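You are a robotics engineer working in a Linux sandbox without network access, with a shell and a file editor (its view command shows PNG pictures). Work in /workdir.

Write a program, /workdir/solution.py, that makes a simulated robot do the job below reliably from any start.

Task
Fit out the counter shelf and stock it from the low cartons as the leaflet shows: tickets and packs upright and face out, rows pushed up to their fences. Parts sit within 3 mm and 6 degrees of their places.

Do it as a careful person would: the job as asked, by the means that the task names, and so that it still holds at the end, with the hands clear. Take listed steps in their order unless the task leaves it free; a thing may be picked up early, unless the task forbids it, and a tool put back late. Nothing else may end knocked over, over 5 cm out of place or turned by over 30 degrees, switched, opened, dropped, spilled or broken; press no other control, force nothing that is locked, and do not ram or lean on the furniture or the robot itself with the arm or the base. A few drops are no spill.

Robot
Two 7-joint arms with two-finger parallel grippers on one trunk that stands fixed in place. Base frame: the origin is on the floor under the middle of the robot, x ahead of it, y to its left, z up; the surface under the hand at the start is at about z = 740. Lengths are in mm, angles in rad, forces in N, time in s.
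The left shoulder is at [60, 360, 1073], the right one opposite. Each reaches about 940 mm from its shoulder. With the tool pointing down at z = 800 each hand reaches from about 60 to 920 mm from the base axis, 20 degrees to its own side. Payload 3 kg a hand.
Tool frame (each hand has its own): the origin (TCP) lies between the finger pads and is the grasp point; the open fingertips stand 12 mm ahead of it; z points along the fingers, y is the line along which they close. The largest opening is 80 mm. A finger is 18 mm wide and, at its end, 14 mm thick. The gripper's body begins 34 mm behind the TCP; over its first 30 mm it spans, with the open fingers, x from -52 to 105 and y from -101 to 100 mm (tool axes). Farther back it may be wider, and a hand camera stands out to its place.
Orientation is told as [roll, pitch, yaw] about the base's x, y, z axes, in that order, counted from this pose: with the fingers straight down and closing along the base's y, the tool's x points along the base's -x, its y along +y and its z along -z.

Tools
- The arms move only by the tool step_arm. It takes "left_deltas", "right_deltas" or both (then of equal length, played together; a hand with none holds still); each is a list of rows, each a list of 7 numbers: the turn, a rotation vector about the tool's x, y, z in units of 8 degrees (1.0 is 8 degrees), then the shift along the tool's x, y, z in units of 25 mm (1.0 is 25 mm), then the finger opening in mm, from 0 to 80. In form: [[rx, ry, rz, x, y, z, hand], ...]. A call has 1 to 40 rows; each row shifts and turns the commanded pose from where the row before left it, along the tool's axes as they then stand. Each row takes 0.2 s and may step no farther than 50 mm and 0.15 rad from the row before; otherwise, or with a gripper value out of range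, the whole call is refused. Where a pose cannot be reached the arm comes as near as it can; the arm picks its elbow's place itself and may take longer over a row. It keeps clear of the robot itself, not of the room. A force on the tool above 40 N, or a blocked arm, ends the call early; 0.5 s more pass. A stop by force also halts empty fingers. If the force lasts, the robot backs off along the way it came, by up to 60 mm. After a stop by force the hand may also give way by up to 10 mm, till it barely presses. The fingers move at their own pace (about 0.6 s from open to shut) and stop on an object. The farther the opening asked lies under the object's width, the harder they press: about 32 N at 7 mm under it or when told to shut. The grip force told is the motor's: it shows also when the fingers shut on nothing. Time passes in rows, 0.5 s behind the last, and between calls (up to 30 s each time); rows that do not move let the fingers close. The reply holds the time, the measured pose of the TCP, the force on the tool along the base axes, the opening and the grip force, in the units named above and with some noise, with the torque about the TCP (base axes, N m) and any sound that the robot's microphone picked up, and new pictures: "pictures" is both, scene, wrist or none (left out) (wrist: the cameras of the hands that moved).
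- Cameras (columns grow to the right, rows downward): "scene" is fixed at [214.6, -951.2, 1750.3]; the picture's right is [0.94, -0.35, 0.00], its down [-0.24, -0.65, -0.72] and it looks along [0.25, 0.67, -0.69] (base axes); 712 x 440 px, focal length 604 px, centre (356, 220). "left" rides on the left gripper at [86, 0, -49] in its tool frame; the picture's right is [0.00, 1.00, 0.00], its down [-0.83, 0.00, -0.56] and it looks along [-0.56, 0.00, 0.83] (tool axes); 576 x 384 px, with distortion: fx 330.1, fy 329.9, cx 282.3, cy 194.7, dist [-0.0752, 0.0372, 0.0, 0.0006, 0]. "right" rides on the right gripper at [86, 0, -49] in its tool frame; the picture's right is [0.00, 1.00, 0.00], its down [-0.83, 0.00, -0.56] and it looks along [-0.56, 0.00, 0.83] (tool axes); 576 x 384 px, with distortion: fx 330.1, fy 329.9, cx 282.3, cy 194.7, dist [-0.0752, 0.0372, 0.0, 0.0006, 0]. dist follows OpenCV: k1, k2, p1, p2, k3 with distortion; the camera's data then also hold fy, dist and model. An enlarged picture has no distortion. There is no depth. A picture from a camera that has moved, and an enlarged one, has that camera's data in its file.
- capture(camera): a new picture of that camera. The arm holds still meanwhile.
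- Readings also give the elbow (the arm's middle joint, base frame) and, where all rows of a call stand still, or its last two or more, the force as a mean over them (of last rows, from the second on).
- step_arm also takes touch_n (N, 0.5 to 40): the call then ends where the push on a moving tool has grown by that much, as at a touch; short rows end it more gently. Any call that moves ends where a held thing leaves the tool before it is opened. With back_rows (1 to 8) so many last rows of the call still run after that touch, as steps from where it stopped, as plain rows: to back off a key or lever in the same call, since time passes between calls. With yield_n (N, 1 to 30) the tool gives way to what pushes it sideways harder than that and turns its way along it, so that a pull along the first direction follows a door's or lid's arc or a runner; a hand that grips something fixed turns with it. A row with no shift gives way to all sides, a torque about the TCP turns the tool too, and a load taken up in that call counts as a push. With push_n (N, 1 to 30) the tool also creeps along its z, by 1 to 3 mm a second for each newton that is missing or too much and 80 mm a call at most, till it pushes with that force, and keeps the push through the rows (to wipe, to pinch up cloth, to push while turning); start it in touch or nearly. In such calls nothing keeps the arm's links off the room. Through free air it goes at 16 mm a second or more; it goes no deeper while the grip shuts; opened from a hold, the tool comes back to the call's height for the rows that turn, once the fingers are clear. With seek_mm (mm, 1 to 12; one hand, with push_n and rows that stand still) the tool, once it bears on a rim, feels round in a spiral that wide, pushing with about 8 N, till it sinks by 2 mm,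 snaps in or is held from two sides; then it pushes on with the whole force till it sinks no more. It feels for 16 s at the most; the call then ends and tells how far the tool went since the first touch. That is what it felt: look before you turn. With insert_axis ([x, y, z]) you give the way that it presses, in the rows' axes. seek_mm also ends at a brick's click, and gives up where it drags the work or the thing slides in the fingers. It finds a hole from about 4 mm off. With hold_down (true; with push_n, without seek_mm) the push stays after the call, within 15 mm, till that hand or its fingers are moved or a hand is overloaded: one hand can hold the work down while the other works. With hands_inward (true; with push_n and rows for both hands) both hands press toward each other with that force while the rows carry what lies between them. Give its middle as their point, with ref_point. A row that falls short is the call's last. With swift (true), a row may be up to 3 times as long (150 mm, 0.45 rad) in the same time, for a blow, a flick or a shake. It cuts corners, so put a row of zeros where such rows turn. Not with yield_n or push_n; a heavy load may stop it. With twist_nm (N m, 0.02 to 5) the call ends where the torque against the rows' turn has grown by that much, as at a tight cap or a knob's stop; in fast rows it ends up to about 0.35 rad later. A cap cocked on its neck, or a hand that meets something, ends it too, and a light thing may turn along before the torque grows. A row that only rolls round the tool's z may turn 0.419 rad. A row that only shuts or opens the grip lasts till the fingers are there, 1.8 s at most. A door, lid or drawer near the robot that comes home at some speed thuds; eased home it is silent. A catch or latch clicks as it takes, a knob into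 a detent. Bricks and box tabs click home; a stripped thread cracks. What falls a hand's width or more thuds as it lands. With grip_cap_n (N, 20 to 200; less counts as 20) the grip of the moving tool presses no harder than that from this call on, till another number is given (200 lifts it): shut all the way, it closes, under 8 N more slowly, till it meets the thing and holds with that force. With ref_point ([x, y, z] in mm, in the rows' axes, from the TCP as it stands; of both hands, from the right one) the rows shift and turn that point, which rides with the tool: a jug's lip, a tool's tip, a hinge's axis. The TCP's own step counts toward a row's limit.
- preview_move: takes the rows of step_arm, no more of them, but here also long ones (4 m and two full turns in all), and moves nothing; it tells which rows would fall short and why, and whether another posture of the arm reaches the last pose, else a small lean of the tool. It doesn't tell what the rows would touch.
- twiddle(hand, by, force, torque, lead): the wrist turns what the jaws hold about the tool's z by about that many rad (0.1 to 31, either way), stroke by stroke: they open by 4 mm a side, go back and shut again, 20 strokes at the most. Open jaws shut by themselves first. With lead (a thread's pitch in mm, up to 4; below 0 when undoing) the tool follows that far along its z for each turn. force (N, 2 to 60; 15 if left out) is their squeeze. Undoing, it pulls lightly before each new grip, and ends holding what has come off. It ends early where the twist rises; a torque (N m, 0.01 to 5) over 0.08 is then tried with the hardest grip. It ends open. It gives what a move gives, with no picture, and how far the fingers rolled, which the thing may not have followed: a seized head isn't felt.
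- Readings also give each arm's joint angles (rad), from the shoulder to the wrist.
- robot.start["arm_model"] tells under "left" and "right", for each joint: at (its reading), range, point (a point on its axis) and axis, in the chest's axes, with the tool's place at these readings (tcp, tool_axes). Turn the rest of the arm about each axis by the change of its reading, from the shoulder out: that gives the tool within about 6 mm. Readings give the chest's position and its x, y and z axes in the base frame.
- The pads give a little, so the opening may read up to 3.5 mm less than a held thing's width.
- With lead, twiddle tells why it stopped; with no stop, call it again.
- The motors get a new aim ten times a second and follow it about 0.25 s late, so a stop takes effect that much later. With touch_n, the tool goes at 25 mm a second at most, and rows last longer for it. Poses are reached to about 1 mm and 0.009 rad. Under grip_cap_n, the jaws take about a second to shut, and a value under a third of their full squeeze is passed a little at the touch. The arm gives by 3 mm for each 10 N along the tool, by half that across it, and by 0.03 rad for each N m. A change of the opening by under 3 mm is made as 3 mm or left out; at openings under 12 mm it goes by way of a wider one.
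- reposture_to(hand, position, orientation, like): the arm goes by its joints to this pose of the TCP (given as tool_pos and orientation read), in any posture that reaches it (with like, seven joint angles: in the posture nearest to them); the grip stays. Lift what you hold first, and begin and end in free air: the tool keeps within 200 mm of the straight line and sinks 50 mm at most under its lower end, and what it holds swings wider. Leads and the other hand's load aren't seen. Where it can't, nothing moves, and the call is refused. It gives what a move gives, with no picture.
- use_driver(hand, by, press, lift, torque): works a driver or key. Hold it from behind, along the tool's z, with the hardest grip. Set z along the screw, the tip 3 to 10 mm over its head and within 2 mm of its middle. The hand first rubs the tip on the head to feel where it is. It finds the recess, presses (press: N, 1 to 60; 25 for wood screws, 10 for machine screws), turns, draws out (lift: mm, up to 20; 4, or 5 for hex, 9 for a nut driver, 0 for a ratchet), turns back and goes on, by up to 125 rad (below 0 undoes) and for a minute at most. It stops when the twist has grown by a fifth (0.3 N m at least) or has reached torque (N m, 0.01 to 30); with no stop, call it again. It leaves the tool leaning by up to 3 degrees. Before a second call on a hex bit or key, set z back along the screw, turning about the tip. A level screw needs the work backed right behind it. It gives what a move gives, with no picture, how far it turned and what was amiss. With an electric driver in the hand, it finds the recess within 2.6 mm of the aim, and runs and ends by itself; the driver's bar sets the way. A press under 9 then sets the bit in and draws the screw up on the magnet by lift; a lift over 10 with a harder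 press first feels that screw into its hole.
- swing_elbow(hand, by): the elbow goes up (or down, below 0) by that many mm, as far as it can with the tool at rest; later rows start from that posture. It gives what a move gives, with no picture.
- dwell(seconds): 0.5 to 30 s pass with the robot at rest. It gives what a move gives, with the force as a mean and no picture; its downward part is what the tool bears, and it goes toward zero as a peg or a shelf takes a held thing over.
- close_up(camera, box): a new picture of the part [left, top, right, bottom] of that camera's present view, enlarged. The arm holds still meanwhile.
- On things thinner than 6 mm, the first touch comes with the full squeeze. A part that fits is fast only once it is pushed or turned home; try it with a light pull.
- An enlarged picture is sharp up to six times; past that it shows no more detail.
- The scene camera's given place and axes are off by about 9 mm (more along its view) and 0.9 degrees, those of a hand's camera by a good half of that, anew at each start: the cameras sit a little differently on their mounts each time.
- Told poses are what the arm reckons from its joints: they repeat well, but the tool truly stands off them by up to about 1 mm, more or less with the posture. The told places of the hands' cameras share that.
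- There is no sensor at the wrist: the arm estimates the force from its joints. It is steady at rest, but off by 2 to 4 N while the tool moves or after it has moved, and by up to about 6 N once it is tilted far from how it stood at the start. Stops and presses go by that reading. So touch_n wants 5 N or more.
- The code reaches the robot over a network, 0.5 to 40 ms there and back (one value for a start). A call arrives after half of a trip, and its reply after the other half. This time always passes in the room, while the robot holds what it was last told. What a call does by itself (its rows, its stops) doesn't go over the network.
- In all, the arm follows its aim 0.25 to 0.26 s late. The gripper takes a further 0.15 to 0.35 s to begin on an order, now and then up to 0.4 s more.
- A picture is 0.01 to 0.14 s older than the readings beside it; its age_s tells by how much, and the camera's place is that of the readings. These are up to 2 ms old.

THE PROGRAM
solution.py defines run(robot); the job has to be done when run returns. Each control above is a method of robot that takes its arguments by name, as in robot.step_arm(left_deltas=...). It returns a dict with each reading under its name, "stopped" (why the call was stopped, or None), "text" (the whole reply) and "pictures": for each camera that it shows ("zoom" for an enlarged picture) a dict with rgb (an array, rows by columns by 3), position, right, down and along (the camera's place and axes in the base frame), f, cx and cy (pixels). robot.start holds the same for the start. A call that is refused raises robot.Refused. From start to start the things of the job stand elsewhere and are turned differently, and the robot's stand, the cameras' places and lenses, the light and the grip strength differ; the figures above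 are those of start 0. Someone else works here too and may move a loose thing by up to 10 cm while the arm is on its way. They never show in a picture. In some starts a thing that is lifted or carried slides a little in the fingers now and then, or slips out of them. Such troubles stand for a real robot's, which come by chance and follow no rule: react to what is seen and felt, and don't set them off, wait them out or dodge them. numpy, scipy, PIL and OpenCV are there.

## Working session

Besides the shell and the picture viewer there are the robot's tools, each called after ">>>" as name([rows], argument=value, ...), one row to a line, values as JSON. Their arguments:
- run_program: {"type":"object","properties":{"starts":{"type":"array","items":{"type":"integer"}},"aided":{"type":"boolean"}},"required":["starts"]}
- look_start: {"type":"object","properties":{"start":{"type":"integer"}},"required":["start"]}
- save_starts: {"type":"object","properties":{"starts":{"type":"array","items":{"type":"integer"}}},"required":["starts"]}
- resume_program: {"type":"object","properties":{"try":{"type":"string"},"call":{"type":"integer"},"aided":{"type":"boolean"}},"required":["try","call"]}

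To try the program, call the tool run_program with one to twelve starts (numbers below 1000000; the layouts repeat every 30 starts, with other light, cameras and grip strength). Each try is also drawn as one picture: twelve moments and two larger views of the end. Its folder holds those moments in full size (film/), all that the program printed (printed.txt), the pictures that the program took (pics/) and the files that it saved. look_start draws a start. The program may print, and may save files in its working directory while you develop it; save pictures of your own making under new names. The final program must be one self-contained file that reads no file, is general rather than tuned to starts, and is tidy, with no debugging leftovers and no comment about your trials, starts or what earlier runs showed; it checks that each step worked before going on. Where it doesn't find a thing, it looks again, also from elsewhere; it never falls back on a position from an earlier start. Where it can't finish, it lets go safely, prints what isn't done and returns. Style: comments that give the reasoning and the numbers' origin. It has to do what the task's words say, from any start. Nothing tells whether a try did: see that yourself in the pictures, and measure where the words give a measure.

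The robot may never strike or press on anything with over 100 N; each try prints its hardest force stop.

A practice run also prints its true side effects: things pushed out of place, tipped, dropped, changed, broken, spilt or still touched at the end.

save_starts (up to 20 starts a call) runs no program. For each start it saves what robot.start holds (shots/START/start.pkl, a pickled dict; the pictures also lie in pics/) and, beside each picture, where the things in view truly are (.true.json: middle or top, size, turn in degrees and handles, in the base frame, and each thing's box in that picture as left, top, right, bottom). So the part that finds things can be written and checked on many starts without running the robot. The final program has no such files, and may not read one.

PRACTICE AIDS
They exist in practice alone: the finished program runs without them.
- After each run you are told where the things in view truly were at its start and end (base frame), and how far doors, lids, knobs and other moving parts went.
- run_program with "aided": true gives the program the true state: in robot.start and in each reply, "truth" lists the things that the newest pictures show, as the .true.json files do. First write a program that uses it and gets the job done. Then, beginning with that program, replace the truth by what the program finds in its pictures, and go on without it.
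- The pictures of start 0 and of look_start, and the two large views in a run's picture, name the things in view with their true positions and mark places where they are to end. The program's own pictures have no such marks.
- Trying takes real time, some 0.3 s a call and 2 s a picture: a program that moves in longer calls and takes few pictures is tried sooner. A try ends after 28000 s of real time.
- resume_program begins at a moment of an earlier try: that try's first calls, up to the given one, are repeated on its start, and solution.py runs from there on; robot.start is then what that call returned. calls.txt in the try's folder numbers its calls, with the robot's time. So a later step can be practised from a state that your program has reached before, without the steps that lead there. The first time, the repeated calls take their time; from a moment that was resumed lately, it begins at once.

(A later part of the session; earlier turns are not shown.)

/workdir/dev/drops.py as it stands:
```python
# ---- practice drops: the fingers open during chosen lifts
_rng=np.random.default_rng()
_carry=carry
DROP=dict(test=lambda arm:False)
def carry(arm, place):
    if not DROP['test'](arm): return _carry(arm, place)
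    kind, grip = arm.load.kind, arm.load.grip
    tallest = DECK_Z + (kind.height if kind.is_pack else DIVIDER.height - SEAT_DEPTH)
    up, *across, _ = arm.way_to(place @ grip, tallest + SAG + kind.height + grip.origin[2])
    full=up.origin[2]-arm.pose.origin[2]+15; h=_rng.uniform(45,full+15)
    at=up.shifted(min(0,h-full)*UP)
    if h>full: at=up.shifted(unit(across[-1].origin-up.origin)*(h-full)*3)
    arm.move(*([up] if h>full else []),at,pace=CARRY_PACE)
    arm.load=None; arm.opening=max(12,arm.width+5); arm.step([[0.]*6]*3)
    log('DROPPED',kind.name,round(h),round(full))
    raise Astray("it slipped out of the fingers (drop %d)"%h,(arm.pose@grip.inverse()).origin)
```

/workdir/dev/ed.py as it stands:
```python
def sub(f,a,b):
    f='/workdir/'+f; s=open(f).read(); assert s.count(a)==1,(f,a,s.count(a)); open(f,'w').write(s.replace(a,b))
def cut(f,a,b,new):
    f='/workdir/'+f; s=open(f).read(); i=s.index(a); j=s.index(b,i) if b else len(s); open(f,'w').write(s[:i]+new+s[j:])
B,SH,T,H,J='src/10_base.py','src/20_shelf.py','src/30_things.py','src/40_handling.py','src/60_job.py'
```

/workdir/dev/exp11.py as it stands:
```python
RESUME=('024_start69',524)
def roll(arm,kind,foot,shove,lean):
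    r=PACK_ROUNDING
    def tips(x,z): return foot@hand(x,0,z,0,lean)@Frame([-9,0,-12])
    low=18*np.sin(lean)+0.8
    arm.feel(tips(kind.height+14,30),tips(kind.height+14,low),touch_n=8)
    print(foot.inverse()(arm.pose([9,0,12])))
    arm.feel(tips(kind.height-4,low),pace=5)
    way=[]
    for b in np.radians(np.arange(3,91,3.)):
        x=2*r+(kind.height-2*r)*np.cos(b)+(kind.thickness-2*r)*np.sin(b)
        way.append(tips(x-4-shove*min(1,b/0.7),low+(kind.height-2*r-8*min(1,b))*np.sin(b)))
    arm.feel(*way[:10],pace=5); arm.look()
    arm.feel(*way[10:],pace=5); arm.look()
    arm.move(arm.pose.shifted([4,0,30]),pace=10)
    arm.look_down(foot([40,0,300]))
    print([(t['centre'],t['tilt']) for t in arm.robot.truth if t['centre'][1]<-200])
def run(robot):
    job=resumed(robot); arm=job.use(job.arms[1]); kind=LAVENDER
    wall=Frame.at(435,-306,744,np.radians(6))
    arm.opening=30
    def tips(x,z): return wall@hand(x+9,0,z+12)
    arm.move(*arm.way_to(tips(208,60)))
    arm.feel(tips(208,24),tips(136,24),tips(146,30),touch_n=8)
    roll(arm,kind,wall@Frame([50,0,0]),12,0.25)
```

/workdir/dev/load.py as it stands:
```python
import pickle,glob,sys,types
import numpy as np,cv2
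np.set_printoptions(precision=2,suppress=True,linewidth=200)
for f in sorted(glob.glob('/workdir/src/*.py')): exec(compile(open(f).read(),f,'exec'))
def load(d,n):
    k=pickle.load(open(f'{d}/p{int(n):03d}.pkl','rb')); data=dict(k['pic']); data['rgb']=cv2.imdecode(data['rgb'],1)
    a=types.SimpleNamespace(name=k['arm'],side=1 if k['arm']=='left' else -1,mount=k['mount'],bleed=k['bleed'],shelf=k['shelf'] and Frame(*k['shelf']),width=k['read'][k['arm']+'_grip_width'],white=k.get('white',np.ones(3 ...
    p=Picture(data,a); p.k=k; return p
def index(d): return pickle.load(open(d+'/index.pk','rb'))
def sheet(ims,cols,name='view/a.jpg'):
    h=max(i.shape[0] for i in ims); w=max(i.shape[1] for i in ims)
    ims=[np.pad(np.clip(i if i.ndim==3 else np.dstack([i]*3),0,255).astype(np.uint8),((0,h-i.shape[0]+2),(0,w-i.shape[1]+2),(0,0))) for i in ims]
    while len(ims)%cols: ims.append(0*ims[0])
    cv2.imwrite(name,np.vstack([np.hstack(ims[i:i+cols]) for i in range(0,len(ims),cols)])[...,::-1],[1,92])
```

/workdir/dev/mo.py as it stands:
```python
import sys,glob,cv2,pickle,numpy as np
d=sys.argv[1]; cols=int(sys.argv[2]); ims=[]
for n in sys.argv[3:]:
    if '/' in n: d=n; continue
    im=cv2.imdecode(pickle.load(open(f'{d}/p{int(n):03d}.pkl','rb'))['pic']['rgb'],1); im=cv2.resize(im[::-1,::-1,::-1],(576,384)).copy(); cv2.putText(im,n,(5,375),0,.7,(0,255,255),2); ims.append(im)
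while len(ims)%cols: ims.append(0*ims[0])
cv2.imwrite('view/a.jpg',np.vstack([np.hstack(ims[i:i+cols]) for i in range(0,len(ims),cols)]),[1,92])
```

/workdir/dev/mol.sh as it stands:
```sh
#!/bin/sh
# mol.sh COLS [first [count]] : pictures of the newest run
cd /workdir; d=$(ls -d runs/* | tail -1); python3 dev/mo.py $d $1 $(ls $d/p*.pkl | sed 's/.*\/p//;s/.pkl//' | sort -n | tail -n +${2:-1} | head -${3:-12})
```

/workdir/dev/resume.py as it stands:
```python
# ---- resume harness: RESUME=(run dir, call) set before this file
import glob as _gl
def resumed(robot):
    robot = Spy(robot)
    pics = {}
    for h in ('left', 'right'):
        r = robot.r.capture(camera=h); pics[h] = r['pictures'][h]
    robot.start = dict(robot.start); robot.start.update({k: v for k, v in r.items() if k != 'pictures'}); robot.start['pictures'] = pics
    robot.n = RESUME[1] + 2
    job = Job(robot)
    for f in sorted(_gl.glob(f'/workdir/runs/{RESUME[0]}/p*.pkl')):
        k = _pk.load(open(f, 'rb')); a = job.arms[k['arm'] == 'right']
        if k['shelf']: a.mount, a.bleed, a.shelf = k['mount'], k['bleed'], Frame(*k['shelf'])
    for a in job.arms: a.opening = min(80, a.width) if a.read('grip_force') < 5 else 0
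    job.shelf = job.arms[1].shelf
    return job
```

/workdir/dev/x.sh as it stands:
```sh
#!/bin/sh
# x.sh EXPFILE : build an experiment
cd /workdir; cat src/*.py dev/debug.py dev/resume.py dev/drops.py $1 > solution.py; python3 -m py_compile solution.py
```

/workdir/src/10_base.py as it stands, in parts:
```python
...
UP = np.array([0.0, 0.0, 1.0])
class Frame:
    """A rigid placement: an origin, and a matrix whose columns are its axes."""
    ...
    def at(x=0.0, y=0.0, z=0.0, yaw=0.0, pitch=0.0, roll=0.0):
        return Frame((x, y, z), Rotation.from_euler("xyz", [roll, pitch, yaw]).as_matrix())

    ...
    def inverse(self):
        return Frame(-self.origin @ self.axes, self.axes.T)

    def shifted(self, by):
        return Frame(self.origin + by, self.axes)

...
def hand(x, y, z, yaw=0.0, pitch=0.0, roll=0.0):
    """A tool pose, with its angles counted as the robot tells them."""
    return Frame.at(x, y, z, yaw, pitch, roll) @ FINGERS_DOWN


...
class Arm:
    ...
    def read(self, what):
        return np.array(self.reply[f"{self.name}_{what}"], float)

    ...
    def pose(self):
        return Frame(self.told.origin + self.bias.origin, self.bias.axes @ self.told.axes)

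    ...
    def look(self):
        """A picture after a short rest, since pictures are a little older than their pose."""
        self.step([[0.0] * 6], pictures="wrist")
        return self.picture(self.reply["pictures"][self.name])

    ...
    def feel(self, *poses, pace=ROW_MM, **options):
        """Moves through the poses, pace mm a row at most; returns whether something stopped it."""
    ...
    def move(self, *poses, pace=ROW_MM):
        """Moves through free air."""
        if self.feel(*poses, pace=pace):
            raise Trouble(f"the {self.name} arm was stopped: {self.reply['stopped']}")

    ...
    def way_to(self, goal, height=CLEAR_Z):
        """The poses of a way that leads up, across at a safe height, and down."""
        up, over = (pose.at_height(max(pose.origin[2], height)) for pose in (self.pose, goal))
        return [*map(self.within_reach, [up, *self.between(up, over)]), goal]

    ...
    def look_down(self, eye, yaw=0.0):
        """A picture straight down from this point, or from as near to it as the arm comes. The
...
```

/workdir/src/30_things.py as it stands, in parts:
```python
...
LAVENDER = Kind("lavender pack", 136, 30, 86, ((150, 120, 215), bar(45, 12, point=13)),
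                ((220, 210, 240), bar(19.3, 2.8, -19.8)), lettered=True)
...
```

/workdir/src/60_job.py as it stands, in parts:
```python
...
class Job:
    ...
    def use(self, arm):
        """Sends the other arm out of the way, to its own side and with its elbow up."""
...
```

View /workdir/view/a.jpg

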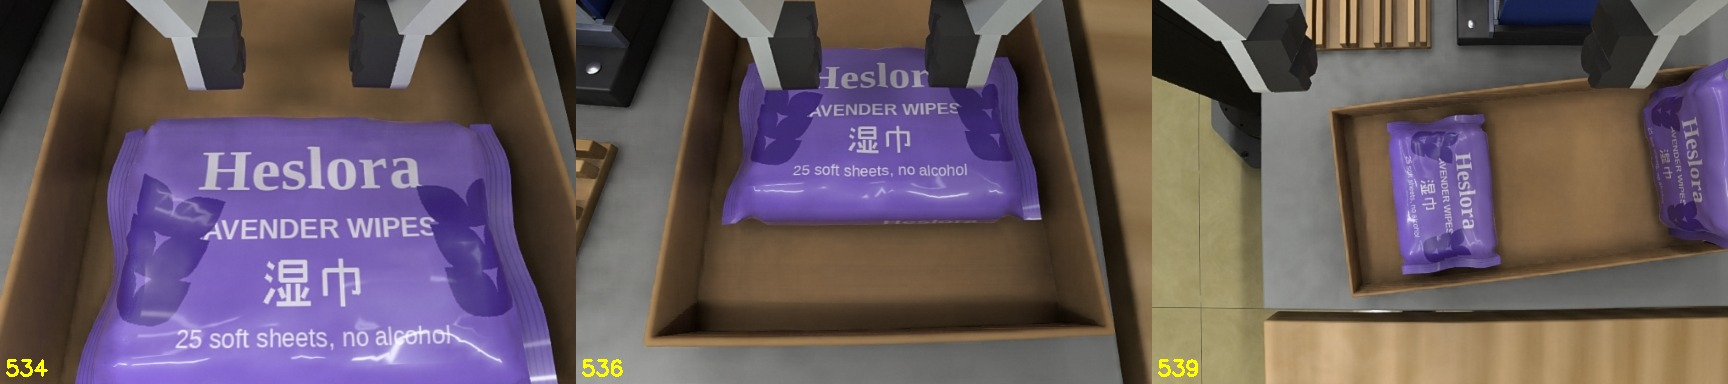

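```bash
cd /workdir && python3 - <<'E'
exec(open('dev/ed.py').read())
sub('dev/exp11.py','tips(136,24),tips(146,30)','tips(87,24),tips(97,30)')
sub('dev/exp11.py','wall@Frame([50,0,0]),12,0.25','wall@Frame([2,0,0]),12,0.12')
E
dev/x.sh dev/exp11.py
```

```text
(no output)
```

>>> resume_program(try="024_start69", call=524, aided=true)

```text
start 69: the program ran to its end; ended at 1088 s after 15 calls; force stops 0; side effects: none; picture: runs/029_start69/film.png
truly, at the start (base frame, mm): lane divider middle [463.0, 157.0, 774.0], turned -90.0 degrees; lane divider middle [462.0, -43.0, 774.0], turned -90.0 degrees; lane divider middle [494.0, 156.0, 774.0], turned -90.0 degrees; lane divider middle [493.0, -44.0, 774.0], turned -90.0 degrees; long front fence middle [432.0, 206.0, 767.0], turned -90.0 degrees; blue price ticket middle [400.0, -68.0, 771.0], turned -90.0 degrees; short front fence middle [432.0, 57.0, 767.0], turned -90.0 degrees; yellow price ticket middle [401.0, 182.0, 771.0], turned -90.0 degrees; long front fence middle [431.0, -92.0, 767.0], turned -90.0 degrees; purple price ticket middle [401.0, 57.0, 771.0], turned -90.0 degrees; lavender wipes pack middle [442.0, 386.0, 787.0], turned -87.0 degrees; pocket wipes pack middle [505.0, 388.0, 777.0], turned -90.0 degrees; travel wipes pack middle [568.0, 390.0, 776.0], turned -87.0 degrees; lavender wipes pack middle [631.0, 392.0, 787.0], turned 91.0 degrees; pocket wipes pack middle [694.0, 394.0, 777.0], turned -86.0 degrees; travel wipes pack middle [468.0, -303.0, 776.0], turned -82.0 degrees
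truly, at the end (base frame, mm): lane divider middle [643.0, 106.0, 784.0], turned 0.0 degrees; lane divider middle [643.0, -6.0, 784.0], turned 180.0 degrees; lane divider middle [642.0, 254.0, 784.0], turned 0.0 degrees; lane divider middle [642.0, -153.0, 784.0], turned -180.0 degrees; long front fence middle [565.0, 180.0, 778.0], turned -90.0 degrees; blue price ticket middle [539.0, 180.0, 782.0], turned -90.0 degrees; short front fence middle [564.0, 50.0, 777.0], turned -90.0 degrees; yellow price ticket middle [540.0, 50.0, 782.0], turned -90.0 degrees; long front fence middle [564.0, -80.0, 777.0], turned -90.0 degrees; lavender wipes pack middle [612.0, -79.0, 811.0], turned -90.0 degrees; pocket wipes pack middle [617.0, 51.0, 801.0], turned -90.0 degrees; travel wipes pack middle [658.0, 179.0, 800.0], turned -90.0 degrees; lavender wipes pack middle [582.0, -79.0, 811.0], turned -90.0 degrees; pocket wipes pack middle [652.0, 50.0, 801.0], turned -90.0 degrees; travel wipes pack middle [621.0, 180.0, 800.0], turned -90.0 degrees; lavender wipes pack middle [470.0, -304.0, 759.0], turned -84.0 degrees
[100.17  -0.14   2.67]
[]
```

```bash
cd /workdir && dev/mol.sh 3
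```

```text
(no output)
```

View /workdir/view/a.jpg

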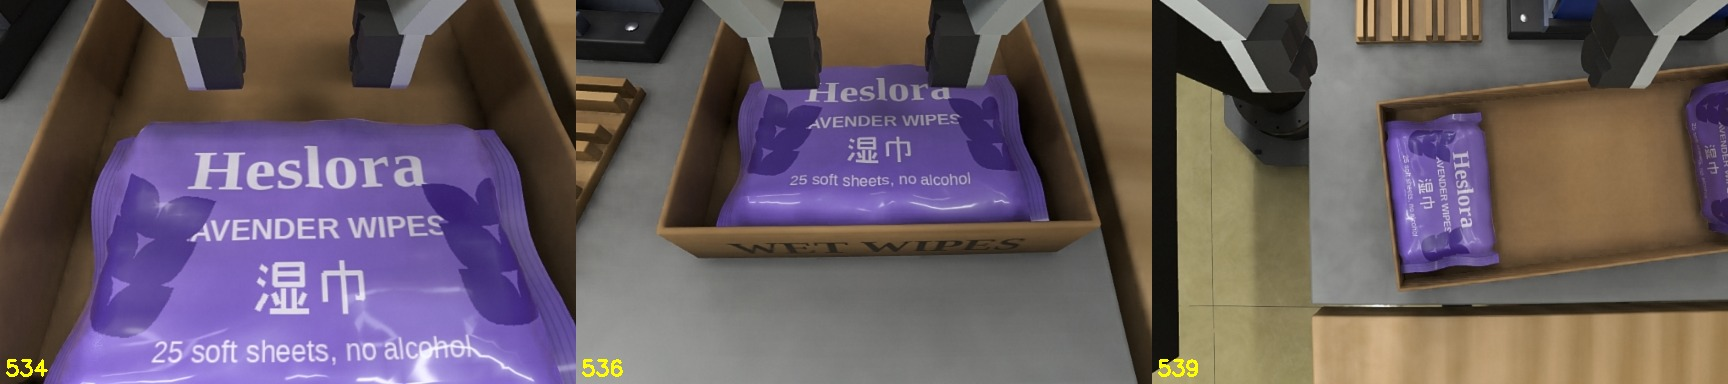

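```bash
cd /workdir && cat > dev/exp11.py <<'E'
RESUME=('024_start69',524)
def tell(arm,tag):
    arm.look(); print(tag,arm.robot.n,arm.force,[(t['centre'],t['tilt']) for t in arm.robot.truth if t['centre'][1]<-200 and t['centre'][0]<680])
def run(robot):
    job=resumed(robot); arm=job.use(job.arms[1]); kind=LAVENDER
    wall=Frame.at(435,-306,744,np.radians(6))
    arm.opening=30
    def tips(x,z,lean=0.): return wall@hand(x,0,z,0,lean)@Frame([-9,0,-12])
    arm.move(*arm.way_to(tips(208,60)))
    arm.feel(tips(208,24),tips(140,24),tips(120,21,.12),tips(86,21,.12),touch_n=8)
    way=[tips(7+16*np.sin(b)+79*np.cos(b)-14*np.sin(b)-14*min(1,b/.6),7+79*np.sin(b)+14*np.cos(b),.12) for b in np.radians(np.arange(3,85,3.))]
    for a,b in ((0,2),(2,5),(5,10),(10,18),(18,28)):
        arm.feel(*way[a:b],pace=5); tell(arm,b*3)
    arm.move(arm.pose.shifted([4,0,30]),pace=10); tell(arm,'end')
E
dev/x.sh dev/exp11.py
```

```text
(no output)
```

>>> resume_program(try="024_start69", call=524, aided=true)

```text
start 69: the program ran to its end; ended at 1084 s after 18 calls; force stops 0; side effects: none; picture: runs/030_start69/film.png
truly, at the start (base frame, mm): lane divider middle [463.0, 157.0, 774.0], turned -90.0 degrees; lane divider middle [462.0, -43.0, 774.0], turned -90.0 degrees; lane divider middle [494.0, 156.0, 774.0], turned -90.0 degrees; lane divider middle [493.0, -44.0, 774.0], turned -90.0 degrees; long front fence middle [432.0, 206.0, 767.0], turned -90.0 degrees; blue price ticket middle [400.0, -68.0, 771.0], turned -90.0 degrees; short front fence middle [432.0, 57.0, 767.0], turned -90.0 degrees; yellow price ticket middle [401.0, 182.0, 771.0], turned -90.0 degrees; long front fence middle [431.0, -92.0, 767.0], turned -90.0 degrees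; purple price ticket middle [401.0, 57.0, 771.0], turned -90.0 degrees; lavender wipes pack middle [442.0, 386.0, 787.0], turned -87.0 degrees; pocket wipes pack middle [505.0, 388.0, 777.0], turned -90.0 degrees; travel wipes pack middle [568.0, 390.0, 776.0], turned -87.0 degrees; lavender wipes pack middle [631.0, 392.0, 787.0], turned 91.0 degrees; pocket wipes pack middle [694.0, 394.0, 777.0], turned -86.0 degrees; travel wipes pack middle [468.0, -303.0, 776.0], turned -82.0 degrees
truly, at the end (base frame, mm): lane divider middle [643.0, 106.0, 784.0], turned 0.0 degrees; lane divider middle [643.0, -6.0, 784.0], turned 180.0 degrees; lane divider middle [642.0, 254.0, 784.0], turned 0.0 degrees; lane divider middle [642.0, -153.0, 784.0], turned -180.0 degrees; long front fence middle [565.0, 180.0, 778.0], turned -90.0 degrees; blue price ticket middle [539.0, 180.0, 782.0], turned -90.0 degrees; short front fence middle [564.0, 50.0, 777.0], turned -90.0 degrees; yellow price ticket middle [540.0, 50.0, 782.0], turned -90.0 degrees; long front fence middle [564.0, -80.0, 777.0], turned -90.0 degrees; purple price ticket middle [540.0, -80.0, 781.0], turned -90.0 degrees; lavender wipes pack middle [612.0, -79.0, 811.0], turned -90.0 degrees; pocket wipes pack middle [617.0, 51.0, 801.0], turned -90.0 degrees; travel wipes pack middle [658.0, 179.0, 800.0], turned -90.0 degrees; lavender wipes pack middle [582.0, -79.0, 811.0], turned -90.0 degrees; pocket wipes pack middle [652.0, 50.0, 801.0], turned -90.0 degrees; travel wipes pack middle [621.0, 180.0, 800.0], turned -90.0 degrees
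6 532 [-0.5  0.9  0.5] []
15 534 [0.6 1.2 0.9] []
30 536 [-0.7 -0.1 -0.2] []
54 538 [ 1.  -0.1  0. ] []
84 540 [ 1.4  0.6 -1.2] []
end 542 [ 2.2  0.3 -0.5] []
```

```bash
cd /workdir && dev/mol.sh 3
```

```text
(no output)
```

View /workdir/view/a.jpg

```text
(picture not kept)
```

```bash
cd /workdir && cat > dev/exp11.py <<'E'
RESUME=('024_start69',524)
def run(robot):
    job=resumed(robot); arm=job.use(job.arms[1]); kind=LAVENDER
    wall=Frame.at(435,-306,744,np.radians(6))
    def tell(tag):
        arm.look(); print(tag,arm.robot.n,arm.force,wall.inverse()(arm.pose([-9,0,12]))-[74,0,0])
    arm.opening=30
    def tips(x,z,lean=0.): return wall@hand(x,0,z,0,lean)@Frame([-9,0,-12])
    def edge(x,z,lean=0.): return wall@hand(x+74,0,z,0,-lean)@Frame([9,0,-12])
    arm.move(*arm.way_to(tips(208,60)))
    arm.feel(tips(208,22),tips(160,22),tips(163,40),edge(9,40),edge(9,34),touch_n=8)
    arm.feel(edge(9,24),pace=1.5,touch_n=5); tell('touch')
    d=2
    way=[edge(7-7*b-23*np.sin(b)+d*np.cos(b),7+23*np.cos(b)+d*np.sin(b)-2.5) for b in np.radians(np.arange(4,61,4.))]
    for a,b in ((0,3),(3,6),(6,9),(9,12),(12,15)):
        arm.feel(*way[a:b],pace=5); tell(b*4)
E
dev/x.sh dev/exp11.py
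```

```text
(no output)
```

>>> resume_program(try="024_start69", call=524, aided=true)

```text
start 69: the program ran to its end; ended at 1084 s after 18 calls; force stops 0; side effects: none; picture: runs/031_start69/film.png
truly, at the start (base frame, mm): lane divider middle [463.0, 157.0, 774.0], turned -90.0 degrees; lane divider middle [462.0, -43.0, 774.0], turned -90.0 degrees; lane divider middle [494.0, 156.0, 774.0], turned -90.0 degrees; lane divider middle [493.0, -44.0, 774.0], turned -90.0 degrees; long front fence middle [432.0, 206.0, 767.0], turned -90.0 degrees; blue price ticket middle [400.0, -68.0, 771.0], turned -90.0 degrees; short front fence middle [432.0, 57.0, 767.0], turned -90.0 degrees; yellow price ticket middle [401.0, 182.0, 771.0], turned -90.0 degrees; long front fence middle [431.0, -92.0, 767.0], turned -90.0 degrees; purple price ticket middle [401.0, 57.0, 771.0], turned -90.0 degrees; lavender wipes pack middle [442.0, 386.0, 787.0], turned -87.0 degrees; pocket wipes pack middle [505.0, 388.0, 777.0], turned -90.0 degrees; travel wipes pack middle [568.0, 390.0, 776.0], turned -87.0 degrees; lavender wipes pack middle [631.0, 392.0, 787.0], turned 91.0 degrees; pocket wipes pack middle [694.0, 394.0, 777.0], turned -86.0 degrees; travel wipes pack middle [468.0, -303.0, 776.0], turned -82.0 degrees
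truly, at the end (base frame, mm): lane divider middle [643.0, 106.0, 784.0], turned 0.0 degrees; lane divider middle [643.0, -6.0, 784.0], turned 180.0 degrees; lane divider middle [642.0, 254.0, 784.0], turned 0.0 degrees; lane divider middle [642.0, -153.0, 784.0], turned -180.0 degrees; long front fence middle [565.0, 180.0, 778.0], turned -90.0 degrees; blue price ticket middle [539.0, 180.0, 782.0], turned -90.0 degrees; short front fence middle [564.0, 50.0, 777.0], turned -90.0 degrees; yellow price ticket middle [540.0, 50.0, 782.0], turned -90.0 degrees; long front fence middle [564.0, -80.0, 777.0], turned -90.0 degrees; purple price ticket middle [540.0, -80.0, 781.0], turned -90.0 degrees; lavender wipes pack middle [612.0, -79.0, 811.0], turned -90.0 degrees; pocket wipes pack middle [617.0, 51.0, 801.0], turned -90.0 degrees; travel wipes pack middle [658.0, 179.0, 800.0], turned -90.0 degrees; lavender wipes pack middle [582.0, -79.0, 811.0], turned -90.0 degrees; pocket wipes pack middle [652.0, 50.0, 801.0], turned -90.0 degrees; travel wipes pack middle [621.0, 180.0, 800.0], turned -90.0 degrees
touch 532 [-1.   0.7  1.1] [ 8.96 -1.22 29.91]
12 534 [0.2 1.  3.4] [ 4.15  0.09 30.07]
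24 536 [-0.8 -0.3 12.2] [-2.65  0.14 29.28]
36 538 [-0.8 -1.1 -0.3] [-11.94   0.17  18.57]
48 540 [-0.7 -0.9 -1.3] [-14.32   0.14  22.21]
60 542 [ 0.9 -0.1 -1.1] [-19.08  -0.22  17.23]
```

```bash
cd /workdir && dev/mol.sh 3
```

```text
(no output)
```

View /workdir/view/a.jpg

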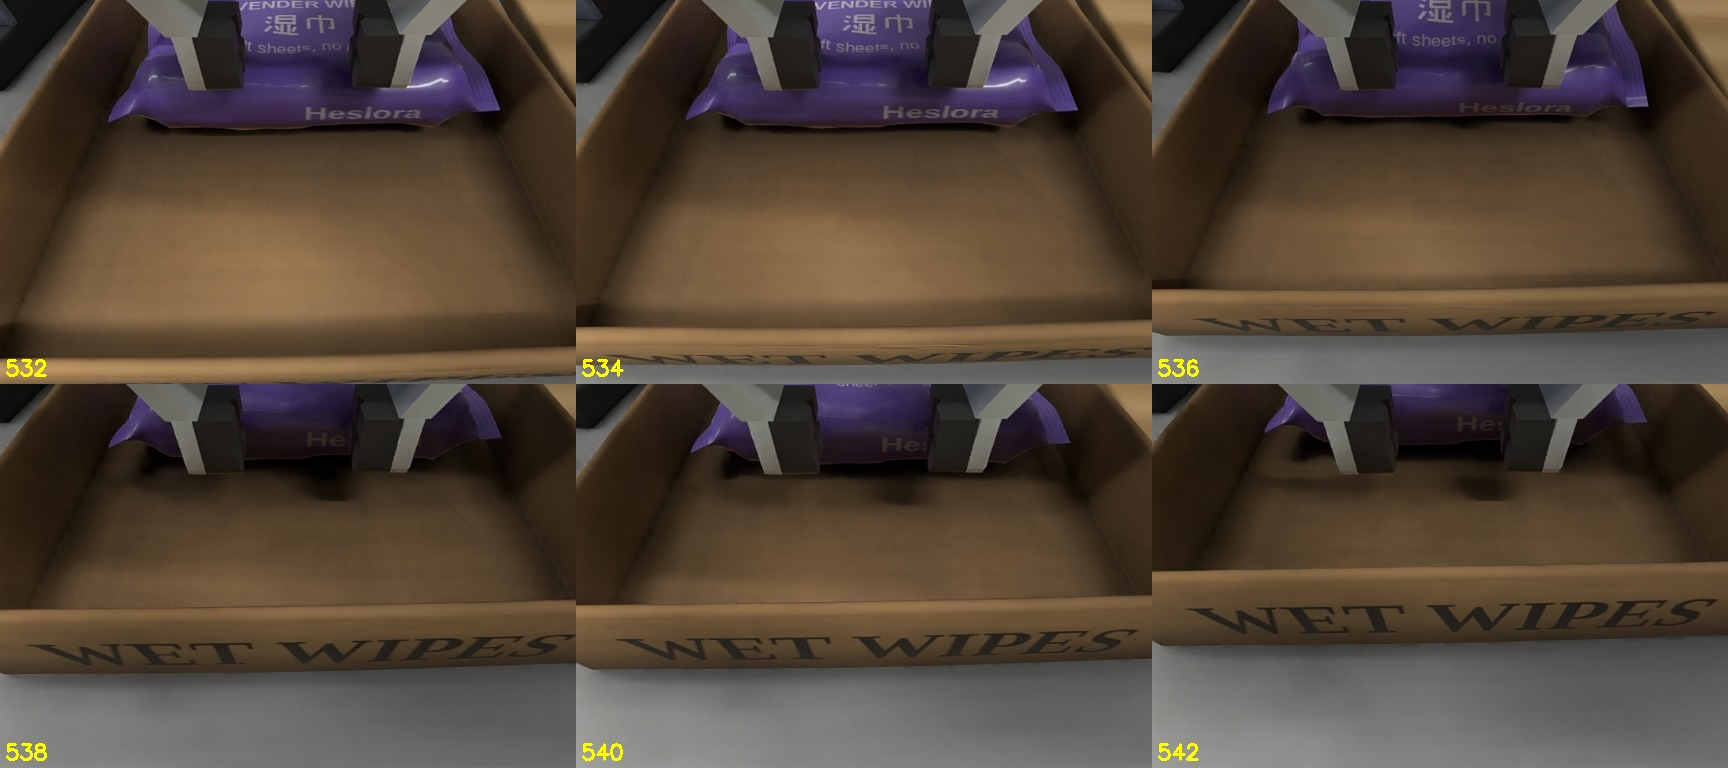

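```bash
cd /workdir && cat > dev/exp11.py <<'E'
RESUME=('024_start69',524)
def run(robot):
    job=resumed(robot); arm=job.use(job.arms[1]); kind=LAVENDER
    foot=Frame.at(435,-306,744,np.radians(6))@Frame([114-3,0,0])@Frame.at(yaw=np.radians(-2))
    def tell(tag):
        arm.look(); print(tag,arm.robot.n,arm.force,arm.width,[(t['centre'],t['tilt']) for t in arm.robot.truth if t['centre'][1]<-200 and t['centre'][0]<680])
    th=np.radians(17.5); w=min(80,(kind.height-9.5)/np.cos(th)); r=7
    G=Frame([9.5,0,kind.thickness])@Frame.at(pitch=th)@hand(w/2,0,12,-arm.side*np.pi/2)
    def P(b): return foot@Frame([r-r*b,0,r])@Frame.at(pitch=-b)@Frame([-r,0,-r])
    arm.opening=w
    s=foot@G
    arm.move(*arm.way_to(s.shifted([8,0,50])))
    arm.feel(s.shifted([8,0,3]),s.shifted([0,0,3]),touch_n=8)
    arm.feel(s.shifted([0,0,-2]),pace=2); tell('press')
    B=np.radians(55); c=[kind.height,0,kind.thickness-w*np.sin(th)]
    way=[(P(min(b,B))@G).shifted(P(b)(c)-P(min(b,B))(c)-2*UP*np.interp(b,[B,1.4],[1,.5])) for b in np.radians(np.arange(5,86,5.))]
    for a,b in ((0,4),(4,8),(8,11),(11,14),(14,17)):
        arm.feel(*way[a:b]); tell(b*5)
    arm.move(arm.pose.shifted([0,0,40]),pace=10)
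    arm.look_down(foot([40,0,300]))
E
dev/x.sh dev/exp11.py
```

```text
(no output)
```

>>> resume_program(try="024_start69", call=524, aided=true)

```text
start 69: the program crashed; ended at 1074 s after 15 calls; force stops 0; side effects: lanes lilac is still touched; picture: runs/032_start69/film.png
truly, at the start (base frame, mm): lane divider middle [463.0, 157.0, 774.0], turned -90.0 degrees; lane divider middle [462.0, -43.0, 774.0], turned -90.0 degrees; lane divider middle [494.0, 156.0, 774.0], turned -90.0 degrees; lane divider middle [493.0, -44.0, 774.0], turned -90.0 degrees; long front fence middle [432.0, 206.0, 767.0], turned -90.0 degrees; blue price ticket middle [400.0, -68.0, 771.0], turned -90.0 degrees; short front fence middle [432.0, 57.0, 767.0], turned -90.0 degrees; yellow price ticket middle [401.0, 182.0, 771.0], turned -90.0 degrees; long front fence middle [431.0, -92.0, 767.0], turned -90.0 degrees; purple price ticket middle [401.0, 57.0, 771.0], turned -90.0 degrees; lavender wipes pack middle [442.0, 386.0, 787.0], turned -87.0 degrees; pocket wipes pack middle [505.0, 388.0, 777.0], turned -90.0 degrees; travel wipes pack middle [568.0, 390.0, 776.0], turned -87.0 degrees; lavender wipes pack middle [631.0, 392.0, 787.0], turned 91.0 degrees; pocket wipes pack middle [694.0, 394.0, 777.0], turned -86.0 degrees; travel wipes pack middle [468.0, -303.0, 776.0], turned -82.0 degrees
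truly, at the end (base frame, mm): lane divider middle [643.0, 106.0, 784.0], turned 0.0 degrees; lane divider middle [643.0, -6.0, 784.0], turned 180.0 degrees; lane divider middle [642.0, 254.0, 784.0], turned 0.0 degrees; lane divider middle [642.0, -153.0, 784.0], turned -180.0 degrees; long front fence middle [565.0, 180.0, 778.0], turned -90.0 degrees; blue price ticket middle [539.0, 180.0, 782.0], turned -90.0 degrees; short front fence middle [564.0, 50.0, 777.0], turned -90.0 degrees; yellow price ticket middle [540.0, 50.0, 782.0], turned -90.0 degrees; long front fence middle [564.0, -80.0, 777.0], turned -90.0 degrees; purple price ticket middle [540.0, -80.0, 781.0], turned -90.0 degrees; lavender wipes pack middle [612.0, -79.0, 811.0], turned -90.0 degrees; pocket wipes pack middle [617.0, 51.0, 801.0], turned -90.0 degrees; travel wipes pack middle [658.0, 179.0, 800.0], turned -90.0 degrees; lavender wipes pack middle [582.0, -79.0, 811.0], turned -90.0 degrees; pocket wipes pack middle [652.0, 50.0, 801.0], turned -90.0 degrees; travel wipes pack middle [621.0, 180.0, 800.0], turned -90.0 degrees
press 532 [-3.4 -1.1  9.5] 80.0 []
20 534 [ 1.5 -0.1  9.3] 80.0 []
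40 536 [-2.5  1.5 16.7] 80.0 []
55 538 [ 0.4  0.3 17.7] 80.0 []
Traceback (most recent call last):
  File "solution.py", line 1196, in run
    arm.feel(*way[a:b]); tell(b*5)
    ~~~~~~~~^^^^^^^^^^^
  File "solution.py", line 239, in feel
    raise Trouble(f"the {self.name} arm does not reach {last.origin.round()}")
<run_path>.Trouble: the right arm does not reach [ 533. -295.  808.]
```

```bash
cd /workdir && dev/mol.sh 3 2
```

```text
(no output)
```

View /workdir/view/a.jpg

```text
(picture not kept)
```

```bash
cd /workdir && tail -8 runs/032_start69/log.txt | cut -c1-420; python3 - <<'E'
import pickle
for n in (532,534,536,538):
    print(pickle.load(open(f'/workdir/runs/032_start69/p{n}.pkl','rb'))['read']['right_joint angles'])
s=pickle.load(open('/workdir/shots/0/start.pkl','rb'))
m=s['arm_model']['right']; print(type(m), m if len(str(m))<2500 else str(m)[:2500])
E
cat dev/ik.py
```

```text
   #532 t1067.5 r n1 [595.9, -290.4, 776.6] [0.274, -0.007, 1.635] F[-3.4, -1.1, 9.5] w80.0/80 g0.0 {'pictures': 'wrist'} 
   #533 t1068.9 r n4 [582.4, -290.9, 785.2] [0.014, 0.002, 1.642] F[1.5, -0.6, 9.7] w80.0/80 g0.2  
   #534 t1069.6 r n1 [582.4, -290.9, 785.1] [0.016, 0.002, 1.642] F[1.5, -0.1, 9.3] w80.0/80 g0.2 {'pictures': 'wrist'} 
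   #535 t1071.1 r n5 [564.8, -292.5, 795.9] [-0.398, 0.005, 1.644] F[-2.1, 1.7, 17.4] w80.0/80 g0.5  
   #536 t1071.8 r n1 [565.1, -292.5, 795.9] [-0.396, 0.007, 1.644] F[-2.5, 1.5, 16.7] w80.0/80 g0.5 {'pictures': 'wrist'} 
   #537 t1073.0 r n3 [557.4, -293.2, 798.3] [-0.567, -0.002, 1.646] F[0.3, -0.3, 17.8] w80.0/80 g0.4  right hand out of reach, approached as far as the arm can: row 3 (row 3: joint 6 at its end (1 is at the shoulder); short by 5.0 mm and 0.087 rad)
   #538 t1073.7 r n1 [557.4, -293.1, 798.3] [-0.566, -0.002, 1.644] F[0.4, 0.3, 17.7] w80.0/80 g0.2 {'pictures': 'wrist'} 
   #539 t1074.4 r n3 [556.9, -293.0, 798.5] [-0.574, -0.001, 1.644] F[0.1, 0.2, 16.9] w80.0/80 g0.4  right hand out of reach, approached as far as the arm can: row 1 (row 1: joint 6 at its end (1 is at the shoulder); short by 12.0 mm and 0.087 rad)
[-0.106, 0.611, 0.23, 2.011, -0.159, 0.815, -1.41]
[-0.096, 0.489, 0.201, 2.265, -0.232, 0.422, -1.346]
[0.335, 0.466, -0.267, 2.529, -0.384, -0.255, -1.134]
[0.281, 0.517, -0.134, 2.609, -0.019, -0.543, -1.443]
<class 'dict'> {'at': [0.26058, -0.22829, 0.12689, 2.27731, 0.03229, 1.08961, 0.36844], 'range': [[-2.86234, 2.86234], [-1.72788, 1.72788], [-2.86234, 2.86234], [0.10472, 3.03687], [-2.86234, 2.86234], [-0.57596, 3.12414], [-3.64774, 2.07694]], 'point': [[60.0, -360.0, 0.0], [60.0, -360.0, 0.0], [-9.1, -378.4, 307.8], [65.2, -347.8, 326.3], [417.5, -208.6, 222.3], [417.5, -208.6, 222.3], [499.7, -176.8, 115.4]], 'axis': [[0.0, 0.0, 1.0], [-0.2576, 0.9662, 0.0], [-0.2187, -0.0583, 0.9741], [-0.3746, 0.9267, -0.0286], [0.8273, 0.3202, -0.4615], [-0.3609, 0.9326, 0.0001], [0.0013, 0.0006, -1.0]], 'slides': [False, False, False, False, False, False, False], 'tcp': [499.8, -176.8, 15.4], 'tool_axes': [[-1.0, -0.0007, -0.0013], [-0.0007, 1.0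, 0.0006], [0.0013, 0.0006, -1.0]]}
exec(open('dev/load.py').read())
M=pickle.load(open('shots/0/start.pkl','rb'))['arm_model']
def fk(m,q):
    T=Frame([0,0,1072.8]); el=None
    for i in range(7):
        p=np.array(m['point'][i]); 
        if i==3: el=T(p)
        T=T@Frame(p)@Frame.twist([0,0,0,*(np.array(m['axis'][i])*(q[i]-m['at'][i]))])@Frame(-p)
    return T@Frame(m['tcp'],np.transpose(m['tool_axes'])),el
def ik(m,goal,q0,fix=None):
    lo,hi=np.transpose(m['range'])
    def r(q):
        e=goal.inverse()@fk(m,q)[0]
        return np.r_[e.origin/200,Rotation.from_matrix(e.axes).as_rotvec(),[(q[fix[0]]-fix[1])] if fix else []]
    s=least_squares(r,np.clip(q0,lo+.01,hi-.01),bounds=(lo,hi)); return s.x,np.abs(s.fun).max()
if __name__=='__main__':
  for z in (862,799,925):
    q=np.array([1.3,-.8,-1.2,2.8,-.9,.8,-.7]); print(z)
    for j5 in np.arange(-0.8,-2.5,-.2):
        q,e=ik(M['right'],hand(304,-281,z,np.pi/2),q,(4,j5)); print('  ',q,round(e,3),fk(M['right'],q)[1].round())
```

```bash
cd /workdir && python3 - <<'E'
exec(open('dev/ed.py').read())
sub('dev/exp11.py',"    arm.feel(s.shifted([8,0,3])","    print(arm.read('elbow')); arm.reply=robot.swing_elbow(hand=arm.name,by=-90); print(arm.read('elbow'),arm.read('joint angles'))\n    arm.feel(s.shifted([8,0,3])")
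sub('dev/exp11.py',"arm.force,arm.width,","arm.force,arm.read('joint angles'),")
sub('dev/exp11.py',"-2*UP*np.interp(b,[B,1.4],[1,.5])","-UP*np.interp(b,[0,.7],[2,0])")
E
dev/x.sh dev/exp11.py
```

```text
(no output)
```

>>> resume_program(try="024_start69", call=524, aided=true)

```text
start 69: the program ran to its end; ended at 1084 s after 22 calls; force stops 0; side effects: none; picture: runs/033_start69/film.png
truly, at the start (base frame, mm): lane divider middle [463.0, 157.0, 774.0], turned -90.0 degrees; lane divider middle [462.0, -43.0, 774.0], turned -90.0 degrees; lane divider middle [494.0, 156.0, 774.0], turned -90.0 degrees; lane divider middle [493.0, -44.0, 774.0], turned -90.0 degrees; long front fence middle [432.0, 206.0, 767.0], turned -90.0 degrees; blue price ticket middle [400.0, -68.0, 771.0], turned -90.0 degrees; short front fence middle [432.0, 57.0, 767.0], turned -90.0 degrees; yellow price ticket middle [401.0, 182.0, 771.0], turned -90.0 degrees; long front fence middle [431.0, -92.0, 767.0], turned -90.0 degrees; purple price ticket middle [401.0, 57.0, 771.0], turned -90.0 degrees; lavender wipes pack middle [442.0, 386.0, 787.0], turned -87.0 degrees; pocket wipes pack middle [505.0, 388.0, 777.0], turned -90.0 degrees; travel wipes pack middle [568.0, 390.0, 776.0], turned -87.0 degrees; lavender wipes pack middle [631.0, 392.0, 787.0], turned 91.0 degrees; pocket wipes pack middle [694.0, 394.0, 777.0], turned -86.0 degrees; travel wipes pack middle [468.0, -303.0, 776.0], turned -82.0 degrees
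truly, at the end (base frame, mm): lane divider middle [643.0, 106.0, 784.0], turned 0.0 degrees; lane divider middle [643.0, -6.0, 784.0], turned 180.0 degrees; lane divider middle [642.0, 254.0, 784.0], turned 0.0 degrees; lane divider middle [642.0, -153.0, 784.0], turned -180.0 degrees; long front fence middle [565.0, 180.0, 778.0], turned -90.0 degrees; blue price ticket middle [539.0, 180.0, 782.0], turned -90.0 degrees; short front fence middle [564.0, 50.0, 777.0], turned -90.0 degrees; yellow price ticket middle [540.0, 50.0, 782.0], turned -90.0 degrees; long front fence middle [564.0, -80.0, 777.0], turned -90.0 degrees; purple price ticket middle [540.0, -80.0, 781.0], turned -90.0 degrees; lavender wipes pack middle [612.0, -79.0, 811.0], turned -90.0 degrees; pocket wipes pack middle [617.0, 51.0, 801.0], turned -90.0 degrees; travel wipes pack middle [658.0, 179.0, 800.0], turned -90.0 degrees; lavender wipes pack middle [582.0, -79.0, 811.0], turned -90.0 degrees; pocket wipes pack middle [652.0, 50.0, 801.0], turned -90.0 degrees; travel wipes pack middle [621.0, 180.0, 800.0], turned -90.0 degrees
[ 292.  -365.9 1303.1]
[ 301.  -531.  1211.8] [-0.87  1.01  1.12  1.91 -0.9   1.26 -0.95]
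press 532 [-3.4 -1.3 11. ] [-0.86  1.06  1.05  1.94 -0.98  1.16 -0.92] []
20 534 [1.3 1.5 7. ] [-0.98  0.95  1.06  2.17 -1.22  0.88 -0.75] []
40 536 [0.2 0.2 7.8] [-1.06  0.83  1.01  2.35 -1.87  0.53 -0.21] []
55 538 [0.9 0.5 7.8] [-1.17  0.89  1.07  2.44 -2.44  0.62  0.22] []
70 540 [1.4 0.1 0.6] [-1.22  0.84  1.11  2.51 -2.44  0.6   0.24] []
85 542 [0.7 1.3 2.4] [-1.28  0.8   1.16  2.58 -2.44  0.61  0.26] []
```

```bash
cd /workdir && dev/mol.sh 3 2
```

```text
(no output)
```

View /workdir/view/a.jpg

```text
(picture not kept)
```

```bash
cd /workdir && cat > dev/exp11.py <<'E'
RESUME=('024_start69',524)
def run(robot):
    job=resumed(robot); arm=job.use(job.arms[1]); kind=LAVENDER
    foot=Frame.at(435,-306,744,np.radians(6))@Frame([114-3,0,0])@Frame.at(yaw=np.radians(-2))
    def tell(tag):
        arm.look(); print(tag,arm.robot.n,arm.force)
    th=np.radians(17.5); w=80; r=7
    def P(b): return foot@Frame([r-r*b,0,r])@Frame.at(pitch=-b)@Frame([-r,0,-r])
    def pose(b,rel,depth): return P(b)@Frame.at(kind.height-r,0,r,pitch=rel)@hand(r-w/2,0,12-depth,-arm.side*np.pi/2)
    arm.opening=w
    s=pose(0,th,-1)
    arm.move(*arm.way_to(s.shifted([8,0,50])))
    arm.reply=robot.swing_elbow(hand=arm.name,by=-90)
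    arm.feel(s.shifted([8,0,3]),s.shifted([0,0,3]),touch_n=8)
    arm.feel(s.shifted([0,0,-2]),pace=2)
    B=np.radians(50)
    arm.feel(*[pose(b,th,-1).shifted(-UP*np.interp(b,[0,.7],[2,0])) for b in np.linspace(0,B,11)]); tell('B')
    arm.feel(pose(B,th+.2,13),pace=4); tell('sunk')
    arm.feel(pose(B+.1,th+.45,13),pace=3); tell('off')
    arm.feel(*[pose(b,b-.15,13) for b in np.radians([60,65,70])],pace=4); tell('70')
    arm.feel(*[pose(b,b-.15,13) for b in np.radians([75,80,85])],pace=3); tell('85')
    arm.move(arm.pose.shifted([0,0,40]),pace=10)
    arm.look_down(foot([40,0,300]))
E
dev/x.sh dev/exp11.py
```

```text
(no output)
```

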